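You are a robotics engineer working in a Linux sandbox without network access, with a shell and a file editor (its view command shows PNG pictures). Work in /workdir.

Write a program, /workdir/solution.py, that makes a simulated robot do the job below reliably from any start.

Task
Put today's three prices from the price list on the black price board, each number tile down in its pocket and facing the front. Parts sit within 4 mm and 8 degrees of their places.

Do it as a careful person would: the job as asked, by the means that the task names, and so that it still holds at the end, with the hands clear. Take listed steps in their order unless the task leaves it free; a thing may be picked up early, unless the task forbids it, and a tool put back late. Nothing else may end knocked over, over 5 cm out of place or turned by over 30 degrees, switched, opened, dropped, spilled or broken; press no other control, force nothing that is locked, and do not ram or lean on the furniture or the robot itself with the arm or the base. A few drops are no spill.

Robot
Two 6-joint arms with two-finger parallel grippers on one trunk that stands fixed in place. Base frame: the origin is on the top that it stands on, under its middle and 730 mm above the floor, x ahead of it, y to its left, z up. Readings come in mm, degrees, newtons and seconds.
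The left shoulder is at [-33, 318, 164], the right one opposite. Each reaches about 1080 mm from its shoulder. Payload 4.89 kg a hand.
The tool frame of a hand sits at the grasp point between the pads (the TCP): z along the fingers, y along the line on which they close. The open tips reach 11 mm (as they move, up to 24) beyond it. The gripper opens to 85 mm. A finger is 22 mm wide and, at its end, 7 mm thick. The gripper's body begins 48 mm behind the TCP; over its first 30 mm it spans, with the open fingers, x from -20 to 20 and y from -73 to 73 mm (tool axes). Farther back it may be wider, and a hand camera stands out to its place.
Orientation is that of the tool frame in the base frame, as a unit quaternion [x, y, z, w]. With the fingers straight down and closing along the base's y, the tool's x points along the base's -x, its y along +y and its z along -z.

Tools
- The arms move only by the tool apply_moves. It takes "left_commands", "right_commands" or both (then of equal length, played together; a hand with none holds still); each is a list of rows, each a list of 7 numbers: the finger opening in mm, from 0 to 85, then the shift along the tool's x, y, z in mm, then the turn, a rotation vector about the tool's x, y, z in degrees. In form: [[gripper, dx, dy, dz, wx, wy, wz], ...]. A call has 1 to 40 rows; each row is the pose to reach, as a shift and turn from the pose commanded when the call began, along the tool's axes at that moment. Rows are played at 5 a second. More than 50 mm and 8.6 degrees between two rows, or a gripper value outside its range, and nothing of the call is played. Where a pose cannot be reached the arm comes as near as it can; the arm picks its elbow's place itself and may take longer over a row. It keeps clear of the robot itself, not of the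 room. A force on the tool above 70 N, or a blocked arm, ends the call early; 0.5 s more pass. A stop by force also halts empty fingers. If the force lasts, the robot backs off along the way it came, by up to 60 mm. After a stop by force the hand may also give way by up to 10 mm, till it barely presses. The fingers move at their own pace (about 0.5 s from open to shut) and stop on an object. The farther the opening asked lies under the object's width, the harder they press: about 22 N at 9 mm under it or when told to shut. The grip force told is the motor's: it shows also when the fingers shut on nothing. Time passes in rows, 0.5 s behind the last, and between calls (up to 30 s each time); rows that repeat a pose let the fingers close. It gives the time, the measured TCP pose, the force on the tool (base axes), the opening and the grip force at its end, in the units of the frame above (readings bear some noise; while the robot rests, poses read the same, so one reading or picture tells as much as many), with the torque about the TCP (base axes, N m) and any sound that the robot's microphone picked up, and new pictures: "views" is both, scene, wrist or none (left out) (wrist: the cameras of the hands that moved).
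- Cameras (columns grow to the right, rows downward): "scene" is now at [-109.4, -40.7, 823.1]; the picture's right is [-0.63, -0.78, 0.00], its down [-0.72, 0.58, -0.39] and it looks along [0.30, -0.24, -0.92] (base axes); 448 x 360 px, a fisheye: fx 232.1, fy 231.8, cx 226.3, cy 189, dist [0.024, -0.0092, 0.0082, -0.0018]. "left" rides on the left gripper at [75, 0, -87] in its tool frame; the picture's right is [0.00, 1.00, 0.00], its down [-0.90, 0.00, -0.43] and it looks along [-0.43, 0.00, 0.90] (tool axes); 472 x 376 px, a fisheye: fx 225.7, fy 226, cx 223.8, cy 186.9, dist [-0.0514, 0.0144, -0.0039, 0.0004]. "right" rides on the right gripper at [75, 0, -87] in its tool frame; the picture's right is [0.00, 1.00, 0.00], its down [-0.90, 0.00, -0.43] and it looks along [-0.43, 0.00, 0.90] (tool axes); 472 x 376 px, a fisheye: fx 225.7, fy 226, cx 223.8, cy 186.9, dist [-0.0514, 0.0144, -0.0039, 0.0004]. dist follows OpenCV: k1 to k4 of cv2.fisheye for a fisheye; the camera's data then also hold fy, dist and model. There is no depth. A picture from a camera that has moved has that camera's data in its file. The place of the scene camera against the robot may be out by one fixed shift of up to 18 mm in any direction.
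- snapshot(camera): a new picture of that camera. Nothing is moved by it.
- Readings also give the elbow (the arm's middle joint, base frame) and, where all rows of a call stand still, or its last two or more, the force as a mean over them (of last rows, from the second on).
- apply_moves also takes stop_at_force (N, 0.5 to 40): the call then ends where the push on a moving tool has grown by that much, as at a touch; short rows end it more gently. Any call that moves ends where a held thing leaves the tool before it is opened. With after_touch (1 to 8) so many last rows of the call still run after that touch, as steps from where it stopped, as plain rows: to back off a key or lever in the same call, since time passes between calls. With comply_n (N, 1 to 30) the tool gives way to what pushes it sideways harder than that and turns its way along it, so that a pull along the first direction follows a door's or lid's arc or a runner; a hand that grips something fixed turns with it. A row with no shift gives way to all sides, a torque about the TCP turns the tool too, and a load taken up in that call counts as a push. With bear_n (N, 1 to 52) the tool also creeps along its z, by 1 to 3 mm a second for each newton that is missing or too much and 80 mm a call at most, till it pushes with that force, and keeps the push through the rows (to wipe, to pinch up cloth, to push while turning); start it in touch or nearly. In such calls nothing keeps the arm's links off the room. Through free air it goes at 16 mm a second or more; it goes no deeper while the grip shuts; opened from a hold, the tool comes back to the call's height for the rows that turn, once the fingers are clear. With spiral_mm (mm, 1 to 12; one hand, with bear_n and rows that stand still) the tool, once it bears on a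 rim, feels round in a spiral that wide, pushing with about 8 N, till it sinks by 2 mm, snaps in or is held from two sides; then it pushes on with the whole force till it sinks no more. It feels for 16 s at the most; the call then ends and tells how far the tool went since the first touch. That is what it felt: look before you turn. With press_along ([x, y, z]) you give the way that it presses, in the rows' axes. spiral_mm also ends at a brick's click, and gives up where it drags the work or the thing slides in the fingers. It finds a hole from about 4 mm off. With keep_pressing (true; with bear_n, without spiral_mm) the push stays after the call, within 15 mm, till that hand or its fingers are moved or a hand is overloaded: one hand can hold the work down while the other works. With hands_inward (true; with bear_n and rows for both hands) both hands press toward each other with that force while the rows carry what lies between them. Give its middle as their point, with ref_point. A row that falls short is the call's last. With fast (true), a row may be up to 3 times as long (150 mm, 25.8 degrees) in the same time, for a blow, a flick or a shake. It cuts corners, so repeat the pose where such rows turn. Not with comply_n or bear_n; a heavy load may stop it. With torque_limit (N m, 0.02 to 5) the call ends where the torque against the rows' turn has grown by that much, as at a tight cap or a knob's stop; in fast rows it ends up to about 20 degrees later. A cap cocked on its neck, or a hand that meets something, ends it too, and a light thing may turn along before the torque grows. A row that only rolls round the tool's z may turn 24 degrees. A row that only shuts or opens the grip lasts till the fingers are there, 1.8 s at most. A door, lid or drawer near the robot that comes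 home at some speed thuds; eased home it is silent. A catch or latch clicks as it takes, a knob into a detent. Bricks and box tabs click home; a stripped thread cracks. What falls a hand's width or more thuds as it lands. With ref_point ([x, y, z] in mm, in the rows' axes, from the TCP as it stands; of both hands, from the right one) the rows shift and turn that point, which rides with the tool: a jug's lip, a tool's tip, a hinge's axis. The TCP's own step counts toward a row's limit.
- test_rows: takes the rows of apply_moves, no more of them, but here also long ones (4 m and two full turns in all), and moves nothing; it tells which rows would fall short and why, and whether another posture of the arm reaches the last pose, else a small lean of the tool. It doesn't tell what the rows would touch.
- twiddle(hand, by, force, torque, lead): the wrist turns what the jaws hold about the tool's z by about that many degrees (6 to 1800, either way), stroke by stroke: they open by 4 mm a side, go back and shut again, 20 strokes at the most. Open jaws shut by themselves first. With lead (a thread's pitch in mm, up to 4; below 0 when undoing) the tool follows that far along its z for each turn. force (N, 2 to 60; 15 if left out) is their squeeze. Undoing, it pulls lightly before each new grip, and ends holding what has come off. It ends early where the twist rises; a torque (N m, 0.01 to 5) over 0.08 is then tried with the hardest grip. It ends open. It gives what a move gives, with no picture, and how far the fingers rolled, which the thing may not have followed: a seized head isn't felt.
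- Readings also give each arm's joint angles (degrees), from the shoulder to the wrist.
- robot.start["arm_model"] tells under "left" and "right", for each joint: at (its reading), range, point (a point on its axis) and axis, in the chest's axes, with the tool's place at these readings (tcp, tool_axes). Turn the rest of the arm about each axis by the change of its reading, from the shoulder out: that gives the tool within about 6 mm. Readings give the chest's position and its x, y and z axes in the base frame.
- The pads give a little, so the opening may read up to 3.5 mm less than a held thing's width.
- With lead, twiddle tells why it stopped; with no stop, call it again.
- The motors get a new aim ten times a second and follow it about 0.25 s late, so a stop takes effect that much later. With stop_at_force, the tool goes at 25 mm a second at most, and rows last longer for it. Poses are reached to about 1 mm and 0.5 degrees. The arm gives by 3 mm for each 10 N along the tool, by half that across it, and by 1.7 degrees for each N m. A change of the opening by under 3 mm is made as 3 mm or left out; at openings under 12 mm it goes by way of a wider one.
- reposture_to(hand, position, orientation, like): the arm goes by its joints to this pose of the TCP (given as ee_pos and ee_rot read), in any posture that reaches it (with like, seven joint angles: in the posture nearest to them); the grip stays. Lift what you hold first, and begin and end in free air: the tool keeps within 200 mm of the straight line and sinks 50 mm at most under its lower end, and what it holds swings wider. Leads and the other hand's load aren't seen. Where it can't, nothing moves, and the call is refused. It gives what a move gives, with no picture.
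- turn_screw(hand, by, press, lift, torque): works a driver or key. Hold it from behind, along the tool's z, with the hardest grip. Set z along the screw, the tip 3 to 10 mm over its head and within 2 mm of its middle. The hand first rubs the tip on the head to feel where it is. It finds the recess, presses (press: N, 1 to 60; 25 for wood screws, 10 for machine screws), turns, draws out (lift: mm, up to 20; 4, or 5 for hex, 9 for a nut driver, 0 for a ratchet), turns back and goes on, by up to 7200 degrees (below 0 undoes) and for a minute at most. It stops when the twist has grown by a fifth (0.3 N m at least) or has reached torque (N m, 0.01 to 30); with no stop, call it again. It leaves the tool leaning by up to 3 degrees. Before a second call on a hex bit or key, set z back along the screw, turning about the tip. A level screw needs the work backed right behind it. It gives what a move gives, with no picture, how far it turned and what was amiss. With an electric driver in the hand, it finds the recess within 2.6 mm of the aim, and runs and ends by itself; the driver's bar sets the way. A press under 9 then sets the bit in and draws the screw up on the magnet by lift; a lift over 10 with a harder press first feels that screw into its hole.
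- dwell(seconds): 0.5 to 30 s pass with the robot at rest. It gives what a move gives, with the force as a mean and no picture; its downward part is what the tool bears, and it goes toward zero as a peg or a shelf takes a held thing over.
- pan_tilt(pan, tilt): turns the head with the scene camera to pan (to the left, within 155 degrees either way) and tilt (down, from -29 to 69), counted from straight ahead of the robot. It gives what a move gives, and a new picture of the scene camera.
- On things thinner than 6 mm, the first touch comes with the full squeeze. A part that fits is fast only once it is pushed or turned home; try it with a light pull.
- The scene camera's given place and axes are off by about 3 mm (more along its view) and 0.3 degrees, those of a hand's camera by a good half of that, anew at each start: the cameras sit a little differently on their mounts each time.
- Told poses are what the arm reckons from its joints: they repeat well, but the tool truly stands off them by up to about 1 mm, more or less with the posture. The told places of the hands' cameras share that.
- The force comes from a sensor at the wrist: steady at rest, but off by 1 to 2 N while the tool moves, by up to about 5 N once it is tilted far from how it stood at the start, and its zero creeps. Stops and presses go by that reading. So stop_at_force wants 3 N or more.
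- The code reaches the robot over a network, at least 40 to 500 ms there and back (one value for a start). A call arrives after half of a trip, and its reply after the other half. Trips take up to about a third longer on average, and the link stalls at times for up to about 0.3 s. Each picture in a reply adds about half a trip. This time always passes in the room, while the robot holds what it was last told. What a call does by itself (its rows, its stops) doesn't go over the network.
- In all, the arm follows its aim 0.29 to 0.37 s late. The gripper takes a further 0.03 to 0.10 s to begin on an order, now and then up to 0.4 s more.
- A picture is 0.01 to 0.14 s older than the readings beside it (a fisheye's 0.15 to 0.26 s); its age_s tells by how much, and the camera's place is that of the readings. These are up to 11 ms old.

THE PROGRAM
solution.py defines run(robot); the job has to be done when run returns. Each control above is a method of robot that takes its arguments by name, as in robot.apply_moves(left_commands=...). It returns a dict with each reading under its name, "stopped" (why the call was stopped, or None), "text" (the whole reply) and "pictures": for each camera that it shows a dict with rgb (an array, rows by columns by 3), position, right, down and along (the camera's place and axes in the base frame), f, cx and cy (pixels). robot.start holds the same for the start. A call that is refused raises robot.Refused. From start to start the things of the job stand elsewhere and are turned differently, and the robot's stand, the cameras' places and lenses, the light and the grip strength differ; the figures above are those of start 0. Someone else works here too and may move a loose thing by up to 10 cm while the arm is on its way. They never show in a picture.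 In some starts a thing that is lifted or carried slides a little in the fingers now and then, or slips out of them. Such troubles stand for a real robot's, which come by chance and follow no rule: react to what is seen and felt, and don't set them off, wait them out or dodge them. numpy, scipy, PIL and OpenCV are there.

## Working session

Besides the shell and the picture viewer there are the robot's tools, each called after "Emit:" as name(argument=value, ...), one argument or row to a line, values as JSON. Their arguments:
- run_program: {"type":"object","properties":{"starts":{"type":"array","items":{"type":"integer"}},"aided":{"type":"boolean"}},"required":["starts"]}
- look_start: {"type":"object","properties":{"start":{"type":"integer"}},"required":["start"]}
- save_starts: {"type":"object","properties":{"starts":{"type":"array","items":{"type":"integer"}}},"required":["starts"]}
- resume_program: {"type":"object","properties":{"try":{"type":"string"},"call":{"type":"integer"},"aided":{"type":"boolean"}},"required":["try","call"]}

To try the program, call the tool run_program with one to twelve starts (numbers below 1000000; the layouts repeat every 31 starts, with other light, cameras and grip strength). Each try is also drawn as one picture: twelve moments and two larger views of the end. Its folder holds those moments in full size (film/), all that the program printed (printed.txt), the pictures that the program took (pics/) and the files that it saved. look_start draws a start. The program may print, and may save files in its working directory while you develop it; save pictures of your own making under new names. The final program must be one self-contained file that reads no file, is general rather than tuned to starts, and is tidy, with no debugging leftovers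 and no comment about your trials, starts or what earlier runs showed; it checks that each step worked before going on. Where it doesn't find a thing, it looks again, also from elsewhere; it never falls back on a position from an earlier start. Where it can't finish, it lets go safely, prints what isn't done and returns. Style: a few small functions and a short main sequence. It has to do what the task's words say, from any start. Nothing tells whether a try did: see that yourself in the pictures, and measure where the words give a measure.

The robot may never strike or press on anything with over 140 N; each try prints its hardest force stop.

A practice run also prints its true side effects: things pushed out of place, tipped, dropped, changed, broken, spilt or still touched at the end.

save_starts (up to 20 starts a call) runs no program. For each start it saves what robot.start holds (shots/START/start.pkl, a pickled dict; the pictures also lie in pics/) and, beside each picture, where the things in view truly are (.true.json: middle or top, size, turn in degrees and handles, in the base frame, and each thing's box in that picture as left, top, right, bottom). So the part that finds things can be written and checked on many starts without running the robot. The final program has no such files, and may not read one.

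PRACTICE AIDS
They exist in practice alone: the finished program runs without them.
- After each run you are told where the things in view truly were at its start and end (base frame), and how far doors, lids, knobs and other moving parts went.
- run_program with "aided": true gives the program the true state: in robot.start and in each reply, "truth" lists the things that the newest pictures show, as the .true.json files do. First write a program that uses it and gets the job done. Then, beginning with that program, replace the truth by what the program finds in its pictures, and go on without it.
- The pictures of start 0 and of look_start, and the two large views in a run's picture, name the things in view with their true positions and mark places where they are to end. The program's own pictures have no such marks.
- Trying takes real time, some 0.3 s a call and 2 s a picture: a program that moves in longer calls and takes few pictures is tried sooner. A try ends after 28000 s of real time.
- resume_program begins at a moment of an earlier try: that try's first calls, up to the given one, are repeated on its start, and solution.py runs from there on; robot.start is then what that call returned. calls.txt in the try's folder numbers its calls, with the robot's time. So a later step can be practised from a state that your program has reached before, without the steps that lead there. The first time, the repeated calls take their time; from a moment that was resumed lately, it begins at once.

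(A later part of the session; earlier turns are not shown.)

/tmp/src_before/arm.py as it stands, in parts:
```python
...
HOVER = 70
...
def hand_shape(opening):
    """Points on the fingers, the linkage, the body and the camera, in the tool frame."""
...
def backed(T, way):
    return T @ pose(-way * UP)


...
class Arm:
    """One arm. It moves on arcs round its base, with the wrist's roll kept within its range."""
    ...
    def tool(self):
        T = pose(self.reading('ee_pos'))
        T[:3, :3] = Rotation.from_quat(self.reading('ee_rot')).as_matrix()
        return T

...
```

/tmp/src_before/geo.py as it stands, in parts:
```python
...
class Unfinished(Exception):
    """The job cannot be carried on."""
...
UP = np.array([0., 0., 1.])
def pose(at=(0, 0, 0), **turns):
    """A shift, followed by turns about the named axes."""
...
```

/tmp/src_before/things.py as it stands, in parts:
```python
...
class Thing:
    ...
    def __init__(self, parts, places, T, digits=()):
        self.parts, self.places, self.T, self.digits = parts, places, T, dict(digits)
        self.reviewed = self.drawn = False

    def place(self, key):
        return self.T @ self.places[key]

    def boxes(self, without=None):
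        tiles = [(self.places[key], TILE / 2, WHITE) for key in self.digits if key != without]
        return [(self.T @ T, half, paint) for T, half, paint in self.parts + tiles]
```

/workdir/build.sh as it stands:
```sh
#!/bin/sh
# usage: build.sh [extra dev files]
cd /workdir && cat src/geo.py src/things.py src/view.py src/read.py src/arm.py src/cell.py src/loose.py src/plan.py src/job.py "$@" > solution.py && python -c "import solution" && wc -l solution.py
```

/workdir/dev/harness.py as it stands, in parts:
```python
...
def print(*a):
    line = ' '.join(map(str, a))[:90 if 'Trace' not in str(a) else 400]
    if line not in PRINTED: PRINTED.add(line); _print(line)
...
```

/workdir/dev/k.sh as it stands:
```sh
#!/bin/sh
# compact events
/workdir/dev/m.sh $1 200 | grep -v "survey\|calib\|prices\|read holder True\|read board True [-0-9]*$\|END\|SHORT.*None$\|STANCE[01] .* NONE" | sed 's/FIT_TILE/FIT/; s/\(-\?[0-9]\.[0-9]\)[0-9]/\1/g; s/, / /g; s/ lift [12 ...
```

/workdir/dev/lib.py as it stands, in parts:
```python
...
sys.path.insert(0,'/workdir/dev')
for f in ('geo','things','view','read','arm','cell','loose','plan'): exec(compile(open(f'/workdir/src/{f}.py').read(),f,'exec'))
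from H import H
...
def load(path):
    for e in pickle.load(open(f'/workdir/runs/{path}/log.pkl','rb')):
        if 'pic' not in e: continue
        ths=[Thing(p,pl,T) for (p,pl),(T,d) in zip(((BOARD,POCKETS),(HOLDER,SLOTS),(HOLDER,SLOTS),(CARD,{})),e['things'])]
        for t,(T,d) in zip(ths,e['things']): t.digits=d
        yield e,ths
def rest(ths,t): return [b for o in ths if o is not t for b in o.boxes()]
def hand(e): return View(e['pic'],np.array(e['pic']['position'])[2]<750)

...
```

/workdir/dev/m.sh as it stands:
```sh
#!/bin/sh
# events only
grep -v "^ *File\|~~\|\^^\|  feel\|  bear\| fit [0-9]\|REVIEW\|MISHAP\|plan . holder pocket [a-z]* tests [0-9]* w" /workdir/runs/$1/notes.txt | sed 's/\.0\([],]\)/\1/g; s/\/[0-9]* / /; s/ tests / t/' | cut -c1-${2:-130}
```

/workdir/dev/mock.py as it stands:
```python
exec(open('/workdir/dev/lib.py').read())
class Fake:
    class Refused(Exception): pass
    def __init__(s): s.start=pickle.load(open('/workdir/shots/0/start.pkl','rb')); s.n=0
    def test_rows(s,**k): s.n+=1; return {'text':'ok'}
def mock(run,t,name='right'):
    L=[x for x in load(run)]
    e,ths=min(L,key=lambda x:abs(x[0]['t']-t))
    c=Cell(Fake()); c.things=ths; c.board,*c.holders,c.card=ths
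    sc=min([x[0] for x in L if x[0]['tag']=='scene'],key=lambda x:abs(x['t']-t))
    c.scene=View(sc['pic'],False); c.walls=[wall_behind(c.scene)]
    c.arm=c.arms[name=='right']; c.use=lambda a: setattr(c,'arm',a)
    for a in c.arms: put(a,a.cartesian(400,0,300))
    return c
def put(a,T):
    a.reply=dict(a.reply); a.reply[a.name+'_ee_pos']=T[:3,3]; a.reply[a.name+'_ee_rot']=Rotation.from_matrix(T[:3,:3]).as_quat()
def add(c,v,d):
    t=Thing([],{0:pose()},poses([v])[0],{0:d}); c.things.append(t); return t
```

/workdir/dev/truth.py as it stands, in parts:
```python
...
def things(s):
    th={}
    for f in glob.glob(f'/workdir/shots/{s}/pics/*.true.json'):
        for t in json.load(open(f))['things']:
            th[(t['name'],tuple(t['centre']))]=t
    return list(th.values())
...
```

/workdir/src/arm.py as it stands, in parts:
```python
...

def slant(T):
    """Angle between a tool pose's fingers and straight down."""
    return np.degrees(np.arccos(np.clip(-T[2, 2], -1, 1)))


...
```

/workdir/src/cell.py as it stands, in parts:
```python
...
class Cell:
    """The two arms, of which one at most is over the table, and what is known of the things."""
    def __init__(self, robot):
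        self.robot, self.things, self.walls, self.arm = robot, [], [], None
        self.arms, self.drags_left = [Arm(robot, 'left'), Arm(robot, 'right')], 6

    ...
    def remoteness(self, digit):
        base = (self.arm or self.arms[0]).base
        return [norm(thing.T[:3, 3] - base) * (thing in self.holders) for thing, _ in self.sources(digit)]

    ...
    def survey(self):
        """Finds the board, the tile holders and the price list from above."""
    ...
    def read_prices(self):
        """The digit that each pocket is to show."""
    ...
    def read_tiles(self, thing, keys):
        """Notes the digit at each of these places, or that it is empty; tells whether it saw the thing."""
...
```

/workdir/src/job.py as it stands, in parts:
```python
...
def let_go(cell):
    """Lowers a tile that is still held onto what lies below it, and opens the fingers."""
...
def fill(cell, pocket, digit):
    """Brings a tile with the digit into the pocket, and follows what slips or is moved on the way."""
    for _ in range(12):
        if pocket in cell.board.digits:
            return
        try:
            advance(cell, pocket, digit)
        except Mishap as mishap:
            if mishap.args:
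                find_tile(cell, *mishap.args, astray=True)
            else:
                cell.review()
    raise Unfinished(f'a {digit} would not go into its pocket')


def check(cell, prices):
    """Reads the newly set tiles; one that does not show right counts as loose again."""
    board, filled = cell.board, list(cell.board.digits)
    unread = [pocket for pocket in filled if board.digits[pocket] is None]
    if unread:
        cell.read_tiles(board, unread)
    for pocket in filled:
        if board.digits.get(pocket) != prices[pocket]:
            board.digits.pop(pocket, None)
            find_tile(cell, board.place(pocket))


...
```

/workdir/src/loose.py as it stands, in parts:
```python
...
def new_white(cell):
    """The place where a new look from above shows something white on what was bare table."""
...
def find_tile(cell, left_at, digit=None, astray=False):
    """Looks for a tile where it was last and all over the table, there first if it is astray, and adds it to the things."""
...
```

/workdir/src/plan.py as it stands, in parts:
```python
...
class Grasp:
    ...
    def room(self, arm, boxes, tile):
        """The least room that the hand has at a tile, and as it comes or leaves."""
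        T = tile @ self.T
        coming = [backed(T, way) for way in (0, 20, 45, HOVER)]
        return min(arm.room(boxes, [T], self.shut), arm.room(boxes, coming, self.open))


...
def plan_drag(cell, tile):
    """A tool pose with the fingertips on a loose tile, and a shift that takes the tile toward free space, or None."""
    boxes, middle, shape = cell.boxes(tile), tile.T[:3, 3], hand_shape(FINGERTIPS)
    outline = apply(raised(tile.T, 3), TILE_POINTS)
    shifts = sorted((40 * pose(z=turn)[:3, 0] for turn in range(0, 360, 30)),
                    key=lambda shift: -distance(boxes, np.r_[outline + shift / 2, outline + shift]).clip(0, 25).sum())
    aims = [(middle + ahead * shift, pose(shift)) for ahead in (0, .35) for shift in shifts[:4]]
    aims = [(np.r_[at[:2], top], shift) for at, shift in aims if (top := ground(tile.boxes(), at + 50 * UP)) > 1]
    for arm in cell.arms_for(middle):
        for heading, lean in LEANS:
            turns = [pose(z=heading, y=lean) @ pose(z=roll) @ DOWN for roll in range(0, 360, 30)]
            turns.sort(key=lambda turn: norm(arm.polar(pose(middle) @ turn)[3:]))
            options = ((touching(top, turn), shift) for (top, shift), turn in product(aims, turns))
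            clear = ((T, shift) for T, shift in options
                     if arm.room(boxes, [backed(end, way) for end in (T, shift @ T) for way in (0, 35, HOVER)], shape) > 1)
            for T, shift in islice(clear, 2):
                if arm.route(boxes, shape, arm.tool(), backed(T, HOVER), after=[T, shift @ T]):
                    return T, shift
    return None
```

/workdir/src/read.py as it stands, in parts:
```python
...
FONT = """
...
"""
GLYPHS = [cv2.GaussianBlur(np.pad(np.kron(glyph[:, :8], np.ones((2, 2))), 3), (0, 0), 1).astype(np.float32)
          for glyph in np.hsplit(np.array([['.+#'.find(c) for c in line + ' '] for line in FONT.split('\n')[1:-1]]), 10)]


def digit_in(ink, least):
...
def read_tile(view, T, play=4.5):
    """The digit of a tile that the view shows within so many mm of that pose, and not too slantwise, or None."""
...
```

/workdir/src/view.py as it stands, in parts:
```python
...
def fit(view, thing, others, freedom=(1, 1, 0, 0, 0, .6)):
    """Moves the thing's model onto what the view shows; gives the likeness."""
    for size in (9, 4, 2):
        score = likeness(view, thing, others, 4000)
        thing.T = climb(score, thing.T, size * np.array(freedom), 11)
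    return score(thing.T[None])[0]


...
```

```bash
cd /workdir; cat runs/023*/notes.txt | grep offs | awk '{print $7}' | sort -n | uniq -c | xargs; cat runs/023*/notes.txt | grep offs | awk '{print $8}' | sort -n | uniq -c | xargs; grep "offs None" runs/023*/notes.txt | head; grep -c MISHAP runs/023*/notes.txt | xargs; for s in 227 228 239; do echo == $s; dev/k.sh 023_start$s 150; done
```

```text
4 -1.5 73 -0.5 53 0.5 2 1.5
4 -1.5 59 -0.5 69 0.5
runs/023_start217/notes.txt:2 runs/023_start218/notes.txt:0 runs/023_start227/notes.txt:1 runs/023_start228/notes.txt:3 runs/023_start233/notes.txt:0 runs/023_start234/notes.txt:0 runs/023_start235/notes.txt:0 runs/023_start236/notes.txt:0 runs/023_start237/notes.txt:0 runs/023_start238/notes.txt:1 runs/023_start239/notes.txt:3 runs/023_start240/notes.txt:0
== 227

128 7 holder pocket right t38 NONE
128 7 holder STANCE0 right t7 w 5.0 slant 15 [420 -660 25]
176 FIT 23 5 [420 -660 15] [420 -659 25] [0 0 1] 696  turned [0 0 1] 7
176 7 tile pocket right t15 w 5.0 slant 15 [237 -308 33]
258 5 holder pocket right t38 NONE
258 5 holder STANCE0 right t3 w 5.0 slant 0 [420 -660 25]
307 FIT 30 5 [420 -660 15] [420 -660 25] [0 0 1] 696  turned [-0 -0 1] 5
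307 5 tile pocket right t39 w 5.0 slant 30 [237 -348 33]
366 None holder STANCE0 right t35 w 5.0 slant 45 [330 -720 25]
419 FIT 36 5 [330 -720 15] [330 -728 25] [0 0 1] 637  turned [0 0 1] 9
435 9 tile pocket right t3 w 5.0 slant 0 [286 -268 69]
680 NEW_WHITE None
703 FIT 48 5 [168 81 33] [168 97 37] [0.0 0.9 0.4] 362  turned [0.0 -0.9 0.4] 4
792 4 tile STANCE2 right t1 NONE
825 FIT 53 5 [128 97 15] [152 100 20] [1 0 0] 1274  turned [1 -0 -0] None
825 DRAG [168 97 37] True
845 None tile STANCE1 left t4 w 50.0 slant 45 [375 195 16]
897 FIT 58 5 [375 195 15] [376 195 16] [0 1 0] 629  turned [0 -1 -0] 4
914 4 tile STANCE0 left t3 w 5.0 slant 45 [375 345 25]
958 FIT 63 5 [375 345 15] [375 345 25] [0 0 1] 473  turned [-0 0 1] 4
958 4 tile pocket left t3 w 5.0 slant 0 [336 -268 105]

== 228

236 8 holder pocket left t38 NONE
246 8 holder STANCE0 right t14 w 5.0 slant 15 [345 -570 25]
300 FIT 27 5 [345 -570 15] [345 -570 25] [0 0 1] 688  turned [-0 0 1] 8
300 8 tile pocket right t3 w 5.0 slant 0 [87 -118 33]
395 None holder STANCE0 right t43 w 32.0 slant 30 [345 -570 25]
457 FIT 34 5 [345 -570 15] [345 -571 25] [0 0 1] 566  turned [0 -0 1] 9
477 9 tile pocket right t3 w 5.0 slant 0 [137 -118 69]
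544 NEW_WHITE None
575 FIT 41 5 [91 257 33] [92 265 37] [0.0 0.4 0.9] 563  turned [-0.0 -0.4 0.9] 1
592 1 tile STANCE0 left t11 w 5.0 slant 19 [390 435 25]
643 FIT 46 5 [390 435 15] [390 435 25] [0 0 1] 578  turned [0 0 1] 1
643 1 tile pocket left t3 w 5.0 slant 0 [137 -78 69]
750 NEW_WHITE None
782 FIT 54 5 [154 -47 71] [157 30 77] [0.6 0.0 0.7] 667
806 FIT 59 5 [157 30 71] [157 29 77] [0.7 0.0 0.7] 716  turned [0.7 0.0 0.7] None
858 None tile STANCE2 left t1 NONE
905 FIT 64 5 [117 29 35] [54 100 2] [1 0 0] 761
943 FIT 69 5 [54 100 15] [55 99 2] [1 0 0] 1341  turned [-1 -0 0] 0
943 DRAG [157 29 77] True
971 0 tile STANCE2 left t22 w 32.0 slant 0 [450 435 2]
999 NEW_WHITE [95 125 3]
1037 FIT 75 5 [95 125 15] [86 117 11] [0.9 0.2 0.1] 1101  turned [0.9 -0.2 0.1] None
1074 None tile STANCE2 right t1 NONE
1094   SHORT right [45.3 117.1 99.2 -127.5 127.1 -0.2] [44.9 116.6 62.4 127.4 -127 0.4] 4.1 stopped in row 3 (right hand): the held thing left the too
1148 FIT 80 5 [46 117 15] [70 116 2] [1 0 0] 1428  turned [1 0 -0] None
1148 DRAG [86 117 11] True
1182 None tile STANCE2 right t1 NONE
1253 FIT 85 5 [35 96 15] [41 95 2] [1 0 0] 1300  turned [1 -0 -0] None
1253 DRAG [70 116 2] True
1280 None tile STANCE2 left t48 w 50.0 slant 0 [375 360 2]
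1373 FIT 90 5 [375 360 15] [374 360 2] [1 0 0] 1409  turned [1 -0 -0] None
1396 None tile STANCE0 left t8 w 32.0 slant 45 [450 435 25]
1440 FIT 95 4 [450 435 15] [451 435 25] [0 0 1] 607  turned [0 0 1] 0
1458 0 tile pocket left t3 w 5.0 slant 0 [137 -158 69]

== 239

123 7 holder pocket right t42 NONE
123 7 holder STANCE0 right t3 w 5.0 slant 0 [330 -660 25]
202 FIT 19 5 [330 -660 15] [330 -660 25] [0 0 1] 686  turned [-0 -0 1] 7
202 7 tile pocket right t15 w 5.0 slant 15 [238 -309 33]
303 5 holder pocket right t40 NONE
303 5 holder STANCE0 right t3 w 5.0 slant 0 [510 -585 25]
377 FIT 26 5 [510 -585 15] [510 -585 25] [0 0 1] 544  turned [-0 0 1] 5
377 5 tile pocket right t27 w 5.0 slant 30 [238 -349 33]
716 NEW_WHITE [385 60 3]
747 FIT 38 5 [385 60 15] [383 61 2] [1 0 0] 1427  turned [-1 0 0] 0
747 0 tile STANCE0 left t3 w 32.0 slant 45 [525 150 25]
811 FIT 43 5 [525 150 15] [525 150 25] [0 0 1] 603  turned [0 0 1] 0
811 0 tile pocket left t3 w 5.0 slant 0 [338 -348 105]
843 NEW_WHITE [535 150 3]
872 FIT 49 5 [535 150 15] [525 149 25] [0 0 1] 560  turned [-0 0 1] 0
883 0 tile pocket left t3 w 5.0 slant 0 [338 -348 105]
903 NEW_WHITE [540 170 3]
932 FIT 55 5 [540 170 15] [525 169 25] [0 0 1] 547  turned [0 -0 1] 0
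944 0 tile pocket left t3 w 5.0 slant 0 [338 -348 105]
```

```bash
cd /workdir && awk -F/ '$1>680 && $1<1010' runs/023_start239/notes.txt | grep -v offs | cut -c1-170; echo; awk -F/ '$1>650 && $1<690' runs/023_start227/notes.txt | grep -v offs | cut -c1-170; echo;  grep -B3 MISHAP runs/023_start228/notes.txt runs/023_start217/notes.txt runs/023_start238/notes.txt -h | cut -c1-150
```

```text
691/53 fit 36 holder 0.93 [261.2, 68.7, -3.2] d [-0.3, -0.5, -0.5]
697/53   feel [-0.75, -0.19, 0.71] 30.0 None
704/53 MISHAP [379.0, -16.0, 143.0]
716/59 REVIEW [[237.6, -348.6, 0.1], [261.2, 68.7, -3.2], [291.9, -492.0, 29.2], [552.8, -216.0, -8.0]]
716/59 NEW_WHITE [385.0, 60.0, 3.0]
747/66 FIT_TILE 38 5 [385.0, 60.0, 15.0] [383.0, 61.0, 2.0] [1.0, 0.0, 0.0] 1427
747/66   turned [-1.0, 0.0, 0.0] 0
747/66 plan 0 tile STANCE0 left tests 3 w 32.0 slant 45 area 21 lift 1 to [525.0, 150.0, 25.0]
767/66   feel [-0.53, -0.64, 0.21] 57.2 None
786/66   feel [-0.01, 0.3, 13.71] 32.0 stopped in row 13 (l
811/72 FIT_TILE 43 5 [525.0, 150.0, 15.0] [525.0, 150.0, 25.0] [0.0, 0.0, 1.0] 603
811/72   turned [0.0, 0.0, 1.0] 0
811/73 plan 0 tile pocket left tests 3 w 5.0 slant 0 area 550 lift 1 to [338.0, -348.0, 105.0]
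834/73   feel [0.1, 0.08, 0.21] 30.0 None
838/73 MISHAP [525.0, 151.0, 119.0]
843/79 REVIEW [[237.6, -348.6, 0.1], [261.2, 68.7, -3.2], [291.9, -492.0, 29.2], [552.8, -216.0, -8.0]]
843/79 NEW_WHITE [535.0, 150.0, 3.0]
872/85 FIT_TILE 49 5 [535.0, 150.0, 15.0] [525.0, 149.0, 25.0] [0.0, 0.0, 1.0] 560
883/85   turned [-0.0, 0.0, 1.0] 0
883/86 plan 0 tile pocket left tests 3 w 5.0 slant 0 area 550 lift 1 to [338.0, -348.0, 105.0]
894/86   feel [0.17, -0.06, -0.19] 30.0 None
898/86 MISHAP [524.0, 149.0, 110.0]
903/91 REVIEW [[237.6, -348.6, 0.1], [261.2, 68.7, -3.2], [291.9, -492.0, 29.2], [552.8, -216.0, -8.0]]
903/91 NEW_WHITE [540.0, 170.0, 3.0]
932/97 FIT_TILE 55 5 [540.0, 170.0, 15.0] [525.0, 169.0, 25.0] [0.0, 0.0, 1.0] 547
944/97   turned [0.0, -0.0, 1.0] 0
944/98 plan 0 tile pocket left tests 3 w 5.0 slant 0 area 550 lift 1 to [338.0, -348.0, 105.0]
954/98   feel [0.34, -0.14, -0.29] 30.0 None
973/98   feel [0.13, -0.04, 1.71] 4.8 stopped in row 17 (l
975/98   bear None [0.1, -0.1, 0.0] 4.8 None
980/98   SHORT left [338.0, -348.4, 198.7, 127.1, 127.5, -0.4] [338.0, -348.8, 194.7, -127.1, -127.3, -0.2] 17.9 None
982/99 plan 4 holder pocket left tests 3 w 5.0 slant 0 area 550 lift 1 to [337.0, -268.0, 105.0]
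989/100 fit 60 holder 0.91 [260.9, 68.6, -3.1] d [-0.3, -0.1, 0.1]
994/100   feel [0.56, -0.46, -0.09] 30.0 None

657/66 fit 46 holder 0.91 [222.8, 73.1, -8.5] d [0.7, -0.5, -0.2]
662/66   feel [-0.21, 0.46, -0.09] 30.0 None
667/66 MISHAP [168.0, 81.0, 170.0]
680/72 REVIEW [[236.5, -347.8, 0.0], [222.8, 73.1, -8.5], [252.8, -518.8, 10.9], [477.9, -123.4, 3.1]]
680/72 NEW_WHITE None

523/58 plan 1 holder pocket left tests 8 w 5.0 slant 15 area 561 lift 1 to [137.0, -78.0, 69.0]
530/59 fit 39 holder 0.9 [84.3, 218.9, -9.7] d [0.2, 0.7, -0.4]
535/59   feel [0.08, 0.09, 0.02] 30.0 None
539/59 MISHAP [91.0, 257.0, 119.0]
--
724/83 plan 0 holder pocket left tests 3 w 5.0 slant 0 area 550 lift 1 to [137.0, -158.0, 69.0]
732/84 fit 52 holder 0.92 [83.9, 218.1, -9.4] d [-0.5, 0.2, -0.5]
737/84   feel [-0.25, 0.0, -0.19] 30.0 None
746/84 MISHAP [154.0, -47.0, 170.0]
--
971/121 plan 0 tile STANCE1 left tests 1 NONE
971/122 plan 0 tile STANCE2 left tests 22 w 32.0 slant 0 area 110 lift 1 to [450.0, 435.0, 2.0]
988/122   feel [-0.6, -0.53, 0.03] 44.9 None
992/122 MISHAP [55.0, 99.0, 93.0]
--
439/42 plan 0 holder pocket left tests 3 w 5.0 slant 0 area 550 lift 1 to [287.0, -248.0, 69.0]
443/42 fit 33 holder 0.91 [178.0, 143.8, -2.8] d [0.0, -0.5, -0.4]
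447/42   feel [0.11, -0.33, -0.09] 30.1 None
452/42 MISHAP [230.0, 96.0, 170.0]
--
490/55   turned [0.0, 0.0, 1.0] 0
490/55 plan 0 tile pocket left tests 3 w 5.0 slant 0 area 550 lift 1 to [287.0, -248.0, 69.0]
501/55   feel [0.11, -0.23, 0.21] 30.1 None
504/55 MISHAP [231.0, 96.0, 125.0]
--
314/30 plan 0 holder pocket left tests 3 w 5.0 slant 0 area 550 lift 1 to [287.0, -209.0, 69.0]
319/30 fit 25 holder 0.93 [371.5, 165.0, 8.6] d [0.1, 0.2, 0.0]
323/30   feel [0.33, 0.24, 0.11] 30.0 None
327/30 MISHAP [426.0, 174.0, 126.0]
```

```bash
cd /workdir && grep -h "read holder" runs/023*/notes.txt runs/020*/notes.txt | awk '{print $5}' | sort | uniq -c; for d in runs/023* runs/020*; do echo $d $(grep "read holder" $d/notes.txt | awk '{print $5}') $(grep survey $d/notes.txt | cut -d' ' -f3-); done | grep N | cut -c1-200
```

```text
     11 --9876655
     13 --N876655
     24 -43321000
runs/023_start217 -43321000 --N876655 [[256.3, -256.9, 1.9], [189.7, 139.6, -2.5], [250.7, -418.8, 21.8], [558.1, -100.0, -6.9]]
runs/023_start227 -43321000 --N876655 [[253.6, -337.8, 1.1], [244.5, 80.1, -7.3], [272.2, -508.4, 11.6], [492.8, -116.4, 3.8]]
runs/023_start228 -43321000 --N876655 [[102.8, -185.2, 3.0], [244.4, -348.2, 26.0], [91.1, 229.8, -8.8], [361.6, 9.3, 11.6]]
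runs/023_start234 -43321000 --N876655 [[221.0, -349.3, 1.5], [262.0, 71.6, 34.4], [259.7, -501.6, -8.9], [557.2, -250.4, 1.2]]
runs/023_start235 -43321000 --N876655 [[243.4, -299.0, 1.9], [327.6, 112.0, -29.6], [367.4, -464.9, -13.4], [567.4, -277.4, 3.4]]
runs/023_start237 -43321000 --N876655 [[257.6, -361.4, 4.5], [360.2, 14.5, 12.0], [250.9, -534.5, -12.2], [480.6, -333.1, -14.7]]
runs/020_start157 -43321000 --N876655 [[253.6, -338.8, 3.6], [275.3, 58.5, -37.0], [320.3, -509.0, -29.5], [567.1, -257.0, -3.1]]
runs/020_start158 -43321000 --N876655 [[243.2, -358.4, 1.0], [317.3, 80.7, -2.8], [284.0, -475.9, -4.7], [517.2, -312.7, 10.2]]
runs/020_start159 -43321000 --N876655 [[138.5, -237.5, -0.3], [272.7, 148.7, 18.4], [256.4, -355.4, 7.3], [438.5, -178.0, 1.3]]
runs/020_start160 -43321000 --N876655 [[258.6, -350.8, 1.6], [359.3, 76.0, 8.5], [345.9, -496.0, 9.5], [542.2, -136.9, -3.6]]
runs/020_start161 -43321000 --N876655 [[253.3, -348.7, 2.1], [296.2, 65.3, 37.3], [284.4, -456.4, 2.9], [538.9, -183.8, 5.5]]
runs/020_start162 -43321000 --N876655 [[242.5, -254.7, 2.0], [370.3, 122.0, -2.3], [310.3, -428.4, 17.5], [544.8, -213.3, 7.7]]
runs/020_start169 -43321000 --N876655 [[252.3, -248.3, 1.1], [335.9, 140.8, 0.4], [299.2, -393.2, 21.9], [518.0, -84.4, -3.2]]
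```

```bash
cd /workdir && grep "plan None holder" runs/023*/notes.txt runs/020*/notes.txt | grep -v NONE | cut -c1-140; cat > dev/y6.py <<'E'
exec(open('/workdir/dev/mock.py').read())
for run in sys.argv[1:]:
    t0=min([float(l.split('/')[0]) for l in open(f'/workdir/runs/{run}/notes.txt') if ' prices ' in l]); print(run)
    for e,ths in load(run):
        if e['tag']!='holder' or e['t']>t0: continue
        v=hand(e); t=min(ths[1:3],key=lambda t:norm(t.T[:3,3]-v.eye))
        if t.T[1,3]>-100: continue
        fit(v,t,rest(ths,t)); front=t.place((-1,1))@pose((-2.5,0,6.5)); d=(front[:3,3]-v.eye)@front[:3,:3]
        print('  eye',v.eye.round(),'dir',(d/norm(d)).round(2),round(norm(d)),read_tile(v,t.place((-1,1))))
E
OMP_NUM_THREADS=1 python dev/y6.py 023_start217 023_start234 023_start235 023_start237 020_start162
```

```text
runs/023_start217/notes.txt:279/31 plan None holder STANCE0 right tests 44 w 32.0 slant 30 area 127 lift 1 to [360.0, -585.0, 25.0]
runs/023_start227/notes.txt:366/50 plan None holder STANCE0 right tests 35 w 5.0 slant 45 area 475 lift 1 to [330.0, -720.0, 25.0]
runs/023_start228/notes.txt:395/49 plan None holder STANCE0 right tests 43 w 32.0 slant 30 area 127 lift 1 to [345.0, -570.0, 25.0]
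runs/023_start234/notes.txt:270/29 plan None holder STANCE0 right tests 27 w 32.0 slant 15 area 141 lift 1 to [450.0, -525.0, 25.0]
runs/023_start235/notes.txt:267/28 plan None holder STANCE0 right tests 3 w 5.0 slant 0 area 550 lift 1 to [405.0, -630.0, 25.0]
runs/023_start237/notes.txt:341/38 plan None holder STANCE0 right tests 41 w 32.0 slant 30 area 127 lift 1 to [225.0, -720.0, 25.0]
runs/020_start157/notes.txt:205/18 plan None holder STANCE0 right tests 3 w 5.0 slant 0 area 550 lift 1 to [495.0, -630.0, 25.0]
runs/020_start158/notes.txt:378/37 plan None holder STANCE0 right tests 29 w 32.0 slant 15 area 141 lift 1 to [315.0, -615.0, 25.0]
runs/020_start159/notes.txt:278/23 plan None holder STANCE0 right tests 39 w 5.0 slant 30 area 287 lift 1 to [345.0, -570.0, 25.0]
runs/020_start160/notes.txt:311/29 plan None holder STANCE0 right tests 14 w 5.0 slant 15 area 561 lift 1 to [210.0, -705.0, 25.0]
runs/020_start161/notes.txt:277/26 plan None holder STANCE0 right tests 37 w 32.0 slant 15 area 141 lift 1 to [255.0, -675.0, 25.0]
runs/020_start162/notes.txt:236/18 plan None holder STANCE0 right tests 28 w 32.0 slant 15 area 141 lift 1 to [390.0, -615.0, 25.0]
runs/020_start169/notes.txt:238/18 plan None holder STANCE0 right tests 28 w 32.0 slant 15 area 141 lift 1 to [345.0, -600.0, 25.0]
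023_start217
  eye [ 165. -529.  201.] dir [ 0.24  0.59 -0.77] 211 None
  eye [ 134. -339.  200.] dir [ 0.08 -0.34 -0.94] 172 None
  eye [ 221. -556.  201.] dir [ 0.03  0.73 -0.68] 239 None
  eye [ 136. -566.  253.] dir [ 0.34  0.5  -0.8 ] 269 None
  eye [  95. -314.  253.] dir [ 0.18 -0.4  -0.9 ] 239 None
023_start234
  eye [ 197. -373.  203.] dir [ 0.24 -0.4  -0.89] 185 None
  eye [ 163. -605.  203.] dir [ 0.17  0.69 -0.7 ] 235 None
  eye [  85. -569.  256.] dir [ 0.3   0.58 -0.75] 288 None
  eye [ 176. -332.  255.] dir [ 0.28 -0.44 -0.86] 253 None
  eye [ 129. -637.  255.] dir [ 0.23  0.66 -0.72] 302 None
023_start235
  eye [ 317. -334.  201.] dir [ 0.15 -0.39 -0.91] 178 None
  eye [ 263. -558.  200.] dir [ 0.1  0.7 -0.7] 230 None
  eye [ 233. -336.  254.] dir [ 0.43 -0.2  -0.88] 245 None
  eye [ 189. -519.  254.] dir [ 0.38  0.5  -0.78] 277 None
  eye [ 300. -290.  251.] dir [ 0.22 -0.44 -0.87] 245 None
023_start237
  eye [ 120. -577.  202.] dir [ 0.25  0.56 -0.79] 207 None
  eye [ 197. -403.  200.] dir [ 0.07 -0.39 -0.92] 176 None
  eye [ 150. -628.  201.] dir [ 0.04  0.7  -0.71] 229 None
  eye [  74. -591.  254.] dir [ 0.34  0.5  -0.8 ] 270 None
  eye [ 176. -360.  251.] dir [ 0.16 -0.45 -0.88] 242 None
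020_start162
  eye [ 215. -531.  201.] dir [ 0.31  0.55 -0.77] 210 None
  eye [ 199. -343.  200.] dir [ 0.15 -0.37 -0.92] 177 None
  eye [ 268. -563.  200.] dir [ 0.09  0.71 -0.7 ] 232 None
  eye [ 185. -566.  253.] dir [ 0.38  0.51 -0.78] 277 None
  eye [ 162. -314.  253.] dir [ 0.22 -0.42 -0.88] 244 None
```

```bash
cd /workdir && sed -i 's/for _ in range(12):\n        if pocket/X/' src/job.py && python - <<'E'
def sub(f,a,b):
    s=open(f'src/{f}.py').read(); assert s.count(a)==1,(f,a,s.count(a)); open(f'src/{f}.py','w').write(s.replace(a,b))
sub('job',"for _ in range(12):","for _ in range(16):")
sub('cell',"Arm(robot, 'right')], 6","Arm(robot, 'right')], 10")
E
awk 'length>120{print FILENAME":"FNR": "length": "$0}' src/*.py; python -m pyflakes --version 2>/dev/null; python -m pycodestyle --version 2>/dev/null
```

```text
src/job.py:23: 123:     narrow, wide = (arm.room(cell.boxes(), [goal, backed(goal, 35)], hand_shape(grasp.opening + more)) for more in (0, 12))
src/loose.py:89: 122:     turns = [pose(z=turn, y=lean, x=roll) for turn, lean, roll in product(range(0, 180, 18), range(-90, 90, 30), (0, 90))]
src/loose.py:153: 124:     """Looks for a tile where it was last and all over the table, there first if it is astray, and adds it to the things."""
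src/plan.py:10: 122: STANCES = [[pose(25 * UP)], [pose(16 * UP, x=turn) for turn in (90, -90)], [pose(2.5 * UP, y=turn) for turn in (90, -90)]]
src/plan.py:46: 121:                 options.append((steepest / 15 + twist / 300 + norm(tips) / 10 - min(gap, 4) - np.log(grasp.area), grasp))
src/plan.py:135: 123:                      if arm.room(boxes, [backed(end, way) for end in (T, shift @ T) for way in (0, 35, HOVER)], shape) > 1)
src/read.py:22: 121:           for glyph in np.hsplit(np.array([['.+#'.find(c) for c in line + ' '] for line in FONT.split('\n')[1:-1]]), 10)]
```

```bash
cd /workdir && python - <<'E'
def sub(f,a,b):
    s=open(f'src/{f}.py').read(); assert s.count(a)==1,(f,a,s.count(a)); open(f'src/{f}.py','w').write(s.replace(a,b))
sub('job','''    narrow, wide = (arm.room(cell.boxes(), [goal, backed(goal, 35)], hand_shape(grasp.opening + more)) for more in (0, 12))
''','''    narrow, wide = (arm.room(cell.boxes(), [goal, backed(goal, 35)], hand_shape(opening))
                    for opening in (grasp.opening, grasp.opening + 12))
''')
sub('loose','''    turns = [pose(z=turn, y=lean, x=roll) for turn, lean, roll in product(range(0, 180, 18), range(-90, 90, 30), (0, 90))]
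''','''    turns = [pose(z=z, y=y, x=x) for z, y, x in product(range(0, 180, 18), range(-90, 90, 30), (0, 90))]
''')
sub('loose','"""Looks for a tile where it was last and all over the table, there first if it is astray, and adds it to the things."""',
 '"""Adds a tile to the things. It is sought where it was last, then all over the table; if astray, in reverse."""')
sub('plan','''STANCES = [[pose(25 * UP)], [pose(16 * UP, x=turn) for turn in (90, -90)], [pose(2.5 * UP, y=turn) for turn in (90, -90)]]
''','''STANDING = [pose(25 * UP)]
ON_EDGE = [pose(16 * UP, x=turn) for turn in (90, -90)]
LYING = [pose(2.5 * UP, y=turn) for turn in (90, -90)]
STANCES = [STANDING, ON_EDGE, LYING]
''')
sub('plan','''                options.append((steepest / 15 + twist / 300 + norm(tips) / 10 - min(gap, 4) - np.log(grasp.area), grasp))
''','''                cost = steepest / 15 + twist / 300 + norm(tips) / 10 - min(gap, 4) - np.log(grasp.area)
                options.append((cost, grasp))
''')
sub('plan','''            clear = ((T, shift) for T, shift in options
                     if arm.room(boxes, [backed(end, way) for end in (T, shift @ T) for way in (0, 35, HOVER)], shape) > 1)
''','''            clear = ((T, shift) for T, shift in options if arm.room(boxes, coming(T) + coming(shift @ T), shape) > 1)
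''')
sub('plan','''        coming = [backed(T, way) for way in (0, 20, 45, HOVER)]
        return min(arm.room(boxes, [T], self.shut), arm.room(boxes, coming, self.open))
''','''        return min(arm.room(boxes, [T], self.shut), arm.room(boxes, coming(T), self.open))
''')
sub('arm','''def slant(T):''','''def coming(T):
    """Poses that the tool passes as it comes to T along its fingers."""
    return [backed(T, way) for way in (0, 20, 45, HOVER)]


def slant(T):''')
sub('read','''GLYPHS = [cv2.GaussianBlur(np.pad(np.kron(glyph[:, :8], np.ones((2, 2))), 3), (0, 0), 1).astype(np.float32)
          for glyph in np.hsplit(np.array([['.+#'.find(c) for c in line + ' '] for line in FONT.split('\\n')[1:-1]]), 10)]
''','''FONT_INK = np.array([['.+#'.find(c) for c in line + ' '] for line in FONT.strip().split('\\n')])
GLYPHS = [cv2.GaussianBlur(np.pad(np.kron(glyph[:, :8], np.ones((2, 2))), 3), (0, 0), 1).astype(np.float32)
          for glyph in np.hsplit(FONT_INK, 10)]
''')
s=open('src/job.py').read()
i=s.index('def check('); 
s=s[:i]+'''# ---------------------------------------------------------------- the job

def attempt(cell, step, *arguments):
    """Runs a step. If it cannot be finished, says why and frees the hand, so that other steps may go on."""
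    try:
        step(cell, *arguments)
    except Unfinished as reason:
        print('Setback:', reason)
        if let_go(cell):
            attempt(cell, find_tile, cell.arm.tool())


def take_stock(cell):
    """Places the pockets for each hand and reads the holders."""
    for arm, holder in zip(cell.arms, sorted(cell.holders, key=lambda holder: -holder.T[1, 3])):
        attempt(cell, Cell.calibrate, arm)
        attempt(cell, Cell.read_holder, holder)


def find_strays(cell):
    """Looks again at the tiles that are lying about, and for others that got away."""
    for tile in [thing for thing in cell.things if not thing.parts]:
        cell.things.remove(tile)
        attempt(cell, find_tile, tile.T)
    for _ in range(3):
        if (spot := new_white(cell)) is None:
            return
        find_tile(cell, pose(spot))


def check(cell, price):
    """Reads the tiles of one price afresh; one that does not show right, down in its pocket, counts as loose."""
    board = cell.board
    filled = [pocket for pocket in price if pocket in board.digits]
    if filled:
        board.digits.update(dict.fromkeys(filled))
        cell.read_tiles(board, filled)
    for pocket in filled:
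        if board.digits.get(pocket) != price[pocket]:
            board.digits.pop(pocket, None)
            attempt(cell, find_tile, board.place(pocket))


def set_price(cell, price):
    """Fills the empty pockets of one row and checks them, twice if need be."""
    for _ in range(2):
        empty = [pocket for pocket in price if pocket not in cell.board.digits]
        for pocket in sorted(empty, key=lambda pocket: cell.remoteness(price[pocket])):
            attempt(cell, fill, pocket, price[pocket])
        if empty:
            attempt(cell, check, price)


def fill_board(cell, digits):
    """Sets the three prices, the front one first, and checks them all again; gives the pockets that are not right."""
    prices = [{pocket: digits[pocket] for pocket in digits if pocket[0] == row} for row in range(3)]
    for step, price in product((set_price, check), prices):
        attempt(cell, step, price)
    return [pocket for pocket in digits if cell.board.digits.get(pocket) != digits[pocket]]


def set_prices(cell):
    cell.survey()
    take_stock(cell)
    digits = cell.read_prices()
    wrong = fill_board(cell, digits)
    for _ in range(2):
        if wrong:
            attempt(cell, find_strays)
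            take_stock(cell)
            wrong = fill_board(cell, digits)
    if wrong:
        raise Unfinished(f'these pockets (row from the front, place from the right) are not right: {wrong}')


def run(robot):
    cell = Cell(robot)
    try:
        set_prices(cell)
    except (Unfinished, robot.Refused) as reason:
        print('The prices are not all set:', reason)
        let_go(cell)
    attempt(cell, Cell.use, None)
'''
open('src/job.py','w').write(s)
sub('things',"self.reviewed = self.drawn = False","self.reviewed = self.drawn = False")
E
head -c 300 src/view.py | head -5; tail -3 src/things.py; awk 'length>120{print FILENAME":"FNR": "length}' src/*.py; ./build.sh dev/harness.py dev/drop.py
```

```text
class Camera:
    """A fisheye camera at the place where it took a picture."""

    def __init__(self, picture, on_hand=True):
    def boxes(self, without=None):
        tiles = [(self.places[key], TILE / 2, WHITE) for key in self.digits if key != without]
        return [(self.T @ T, half, paint) for T, half, paint in self.parts + tiles]
1372 solution.py
```

```bash
cd /workdir && sed -i '1s/^$/\n\n# ---------------------------------------------------------------- seeing\n/' src/view.py && head -8 src/view.py && ./build.sh dev/harness.py dev/drop.py
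```

```text
# ---------------------------------------------------------------- seeing

class Camera:
    """A fisheye camera at the place where it took a picture."""

    def __init__(self, picture, on_hand=True):
1375 solution.py
```

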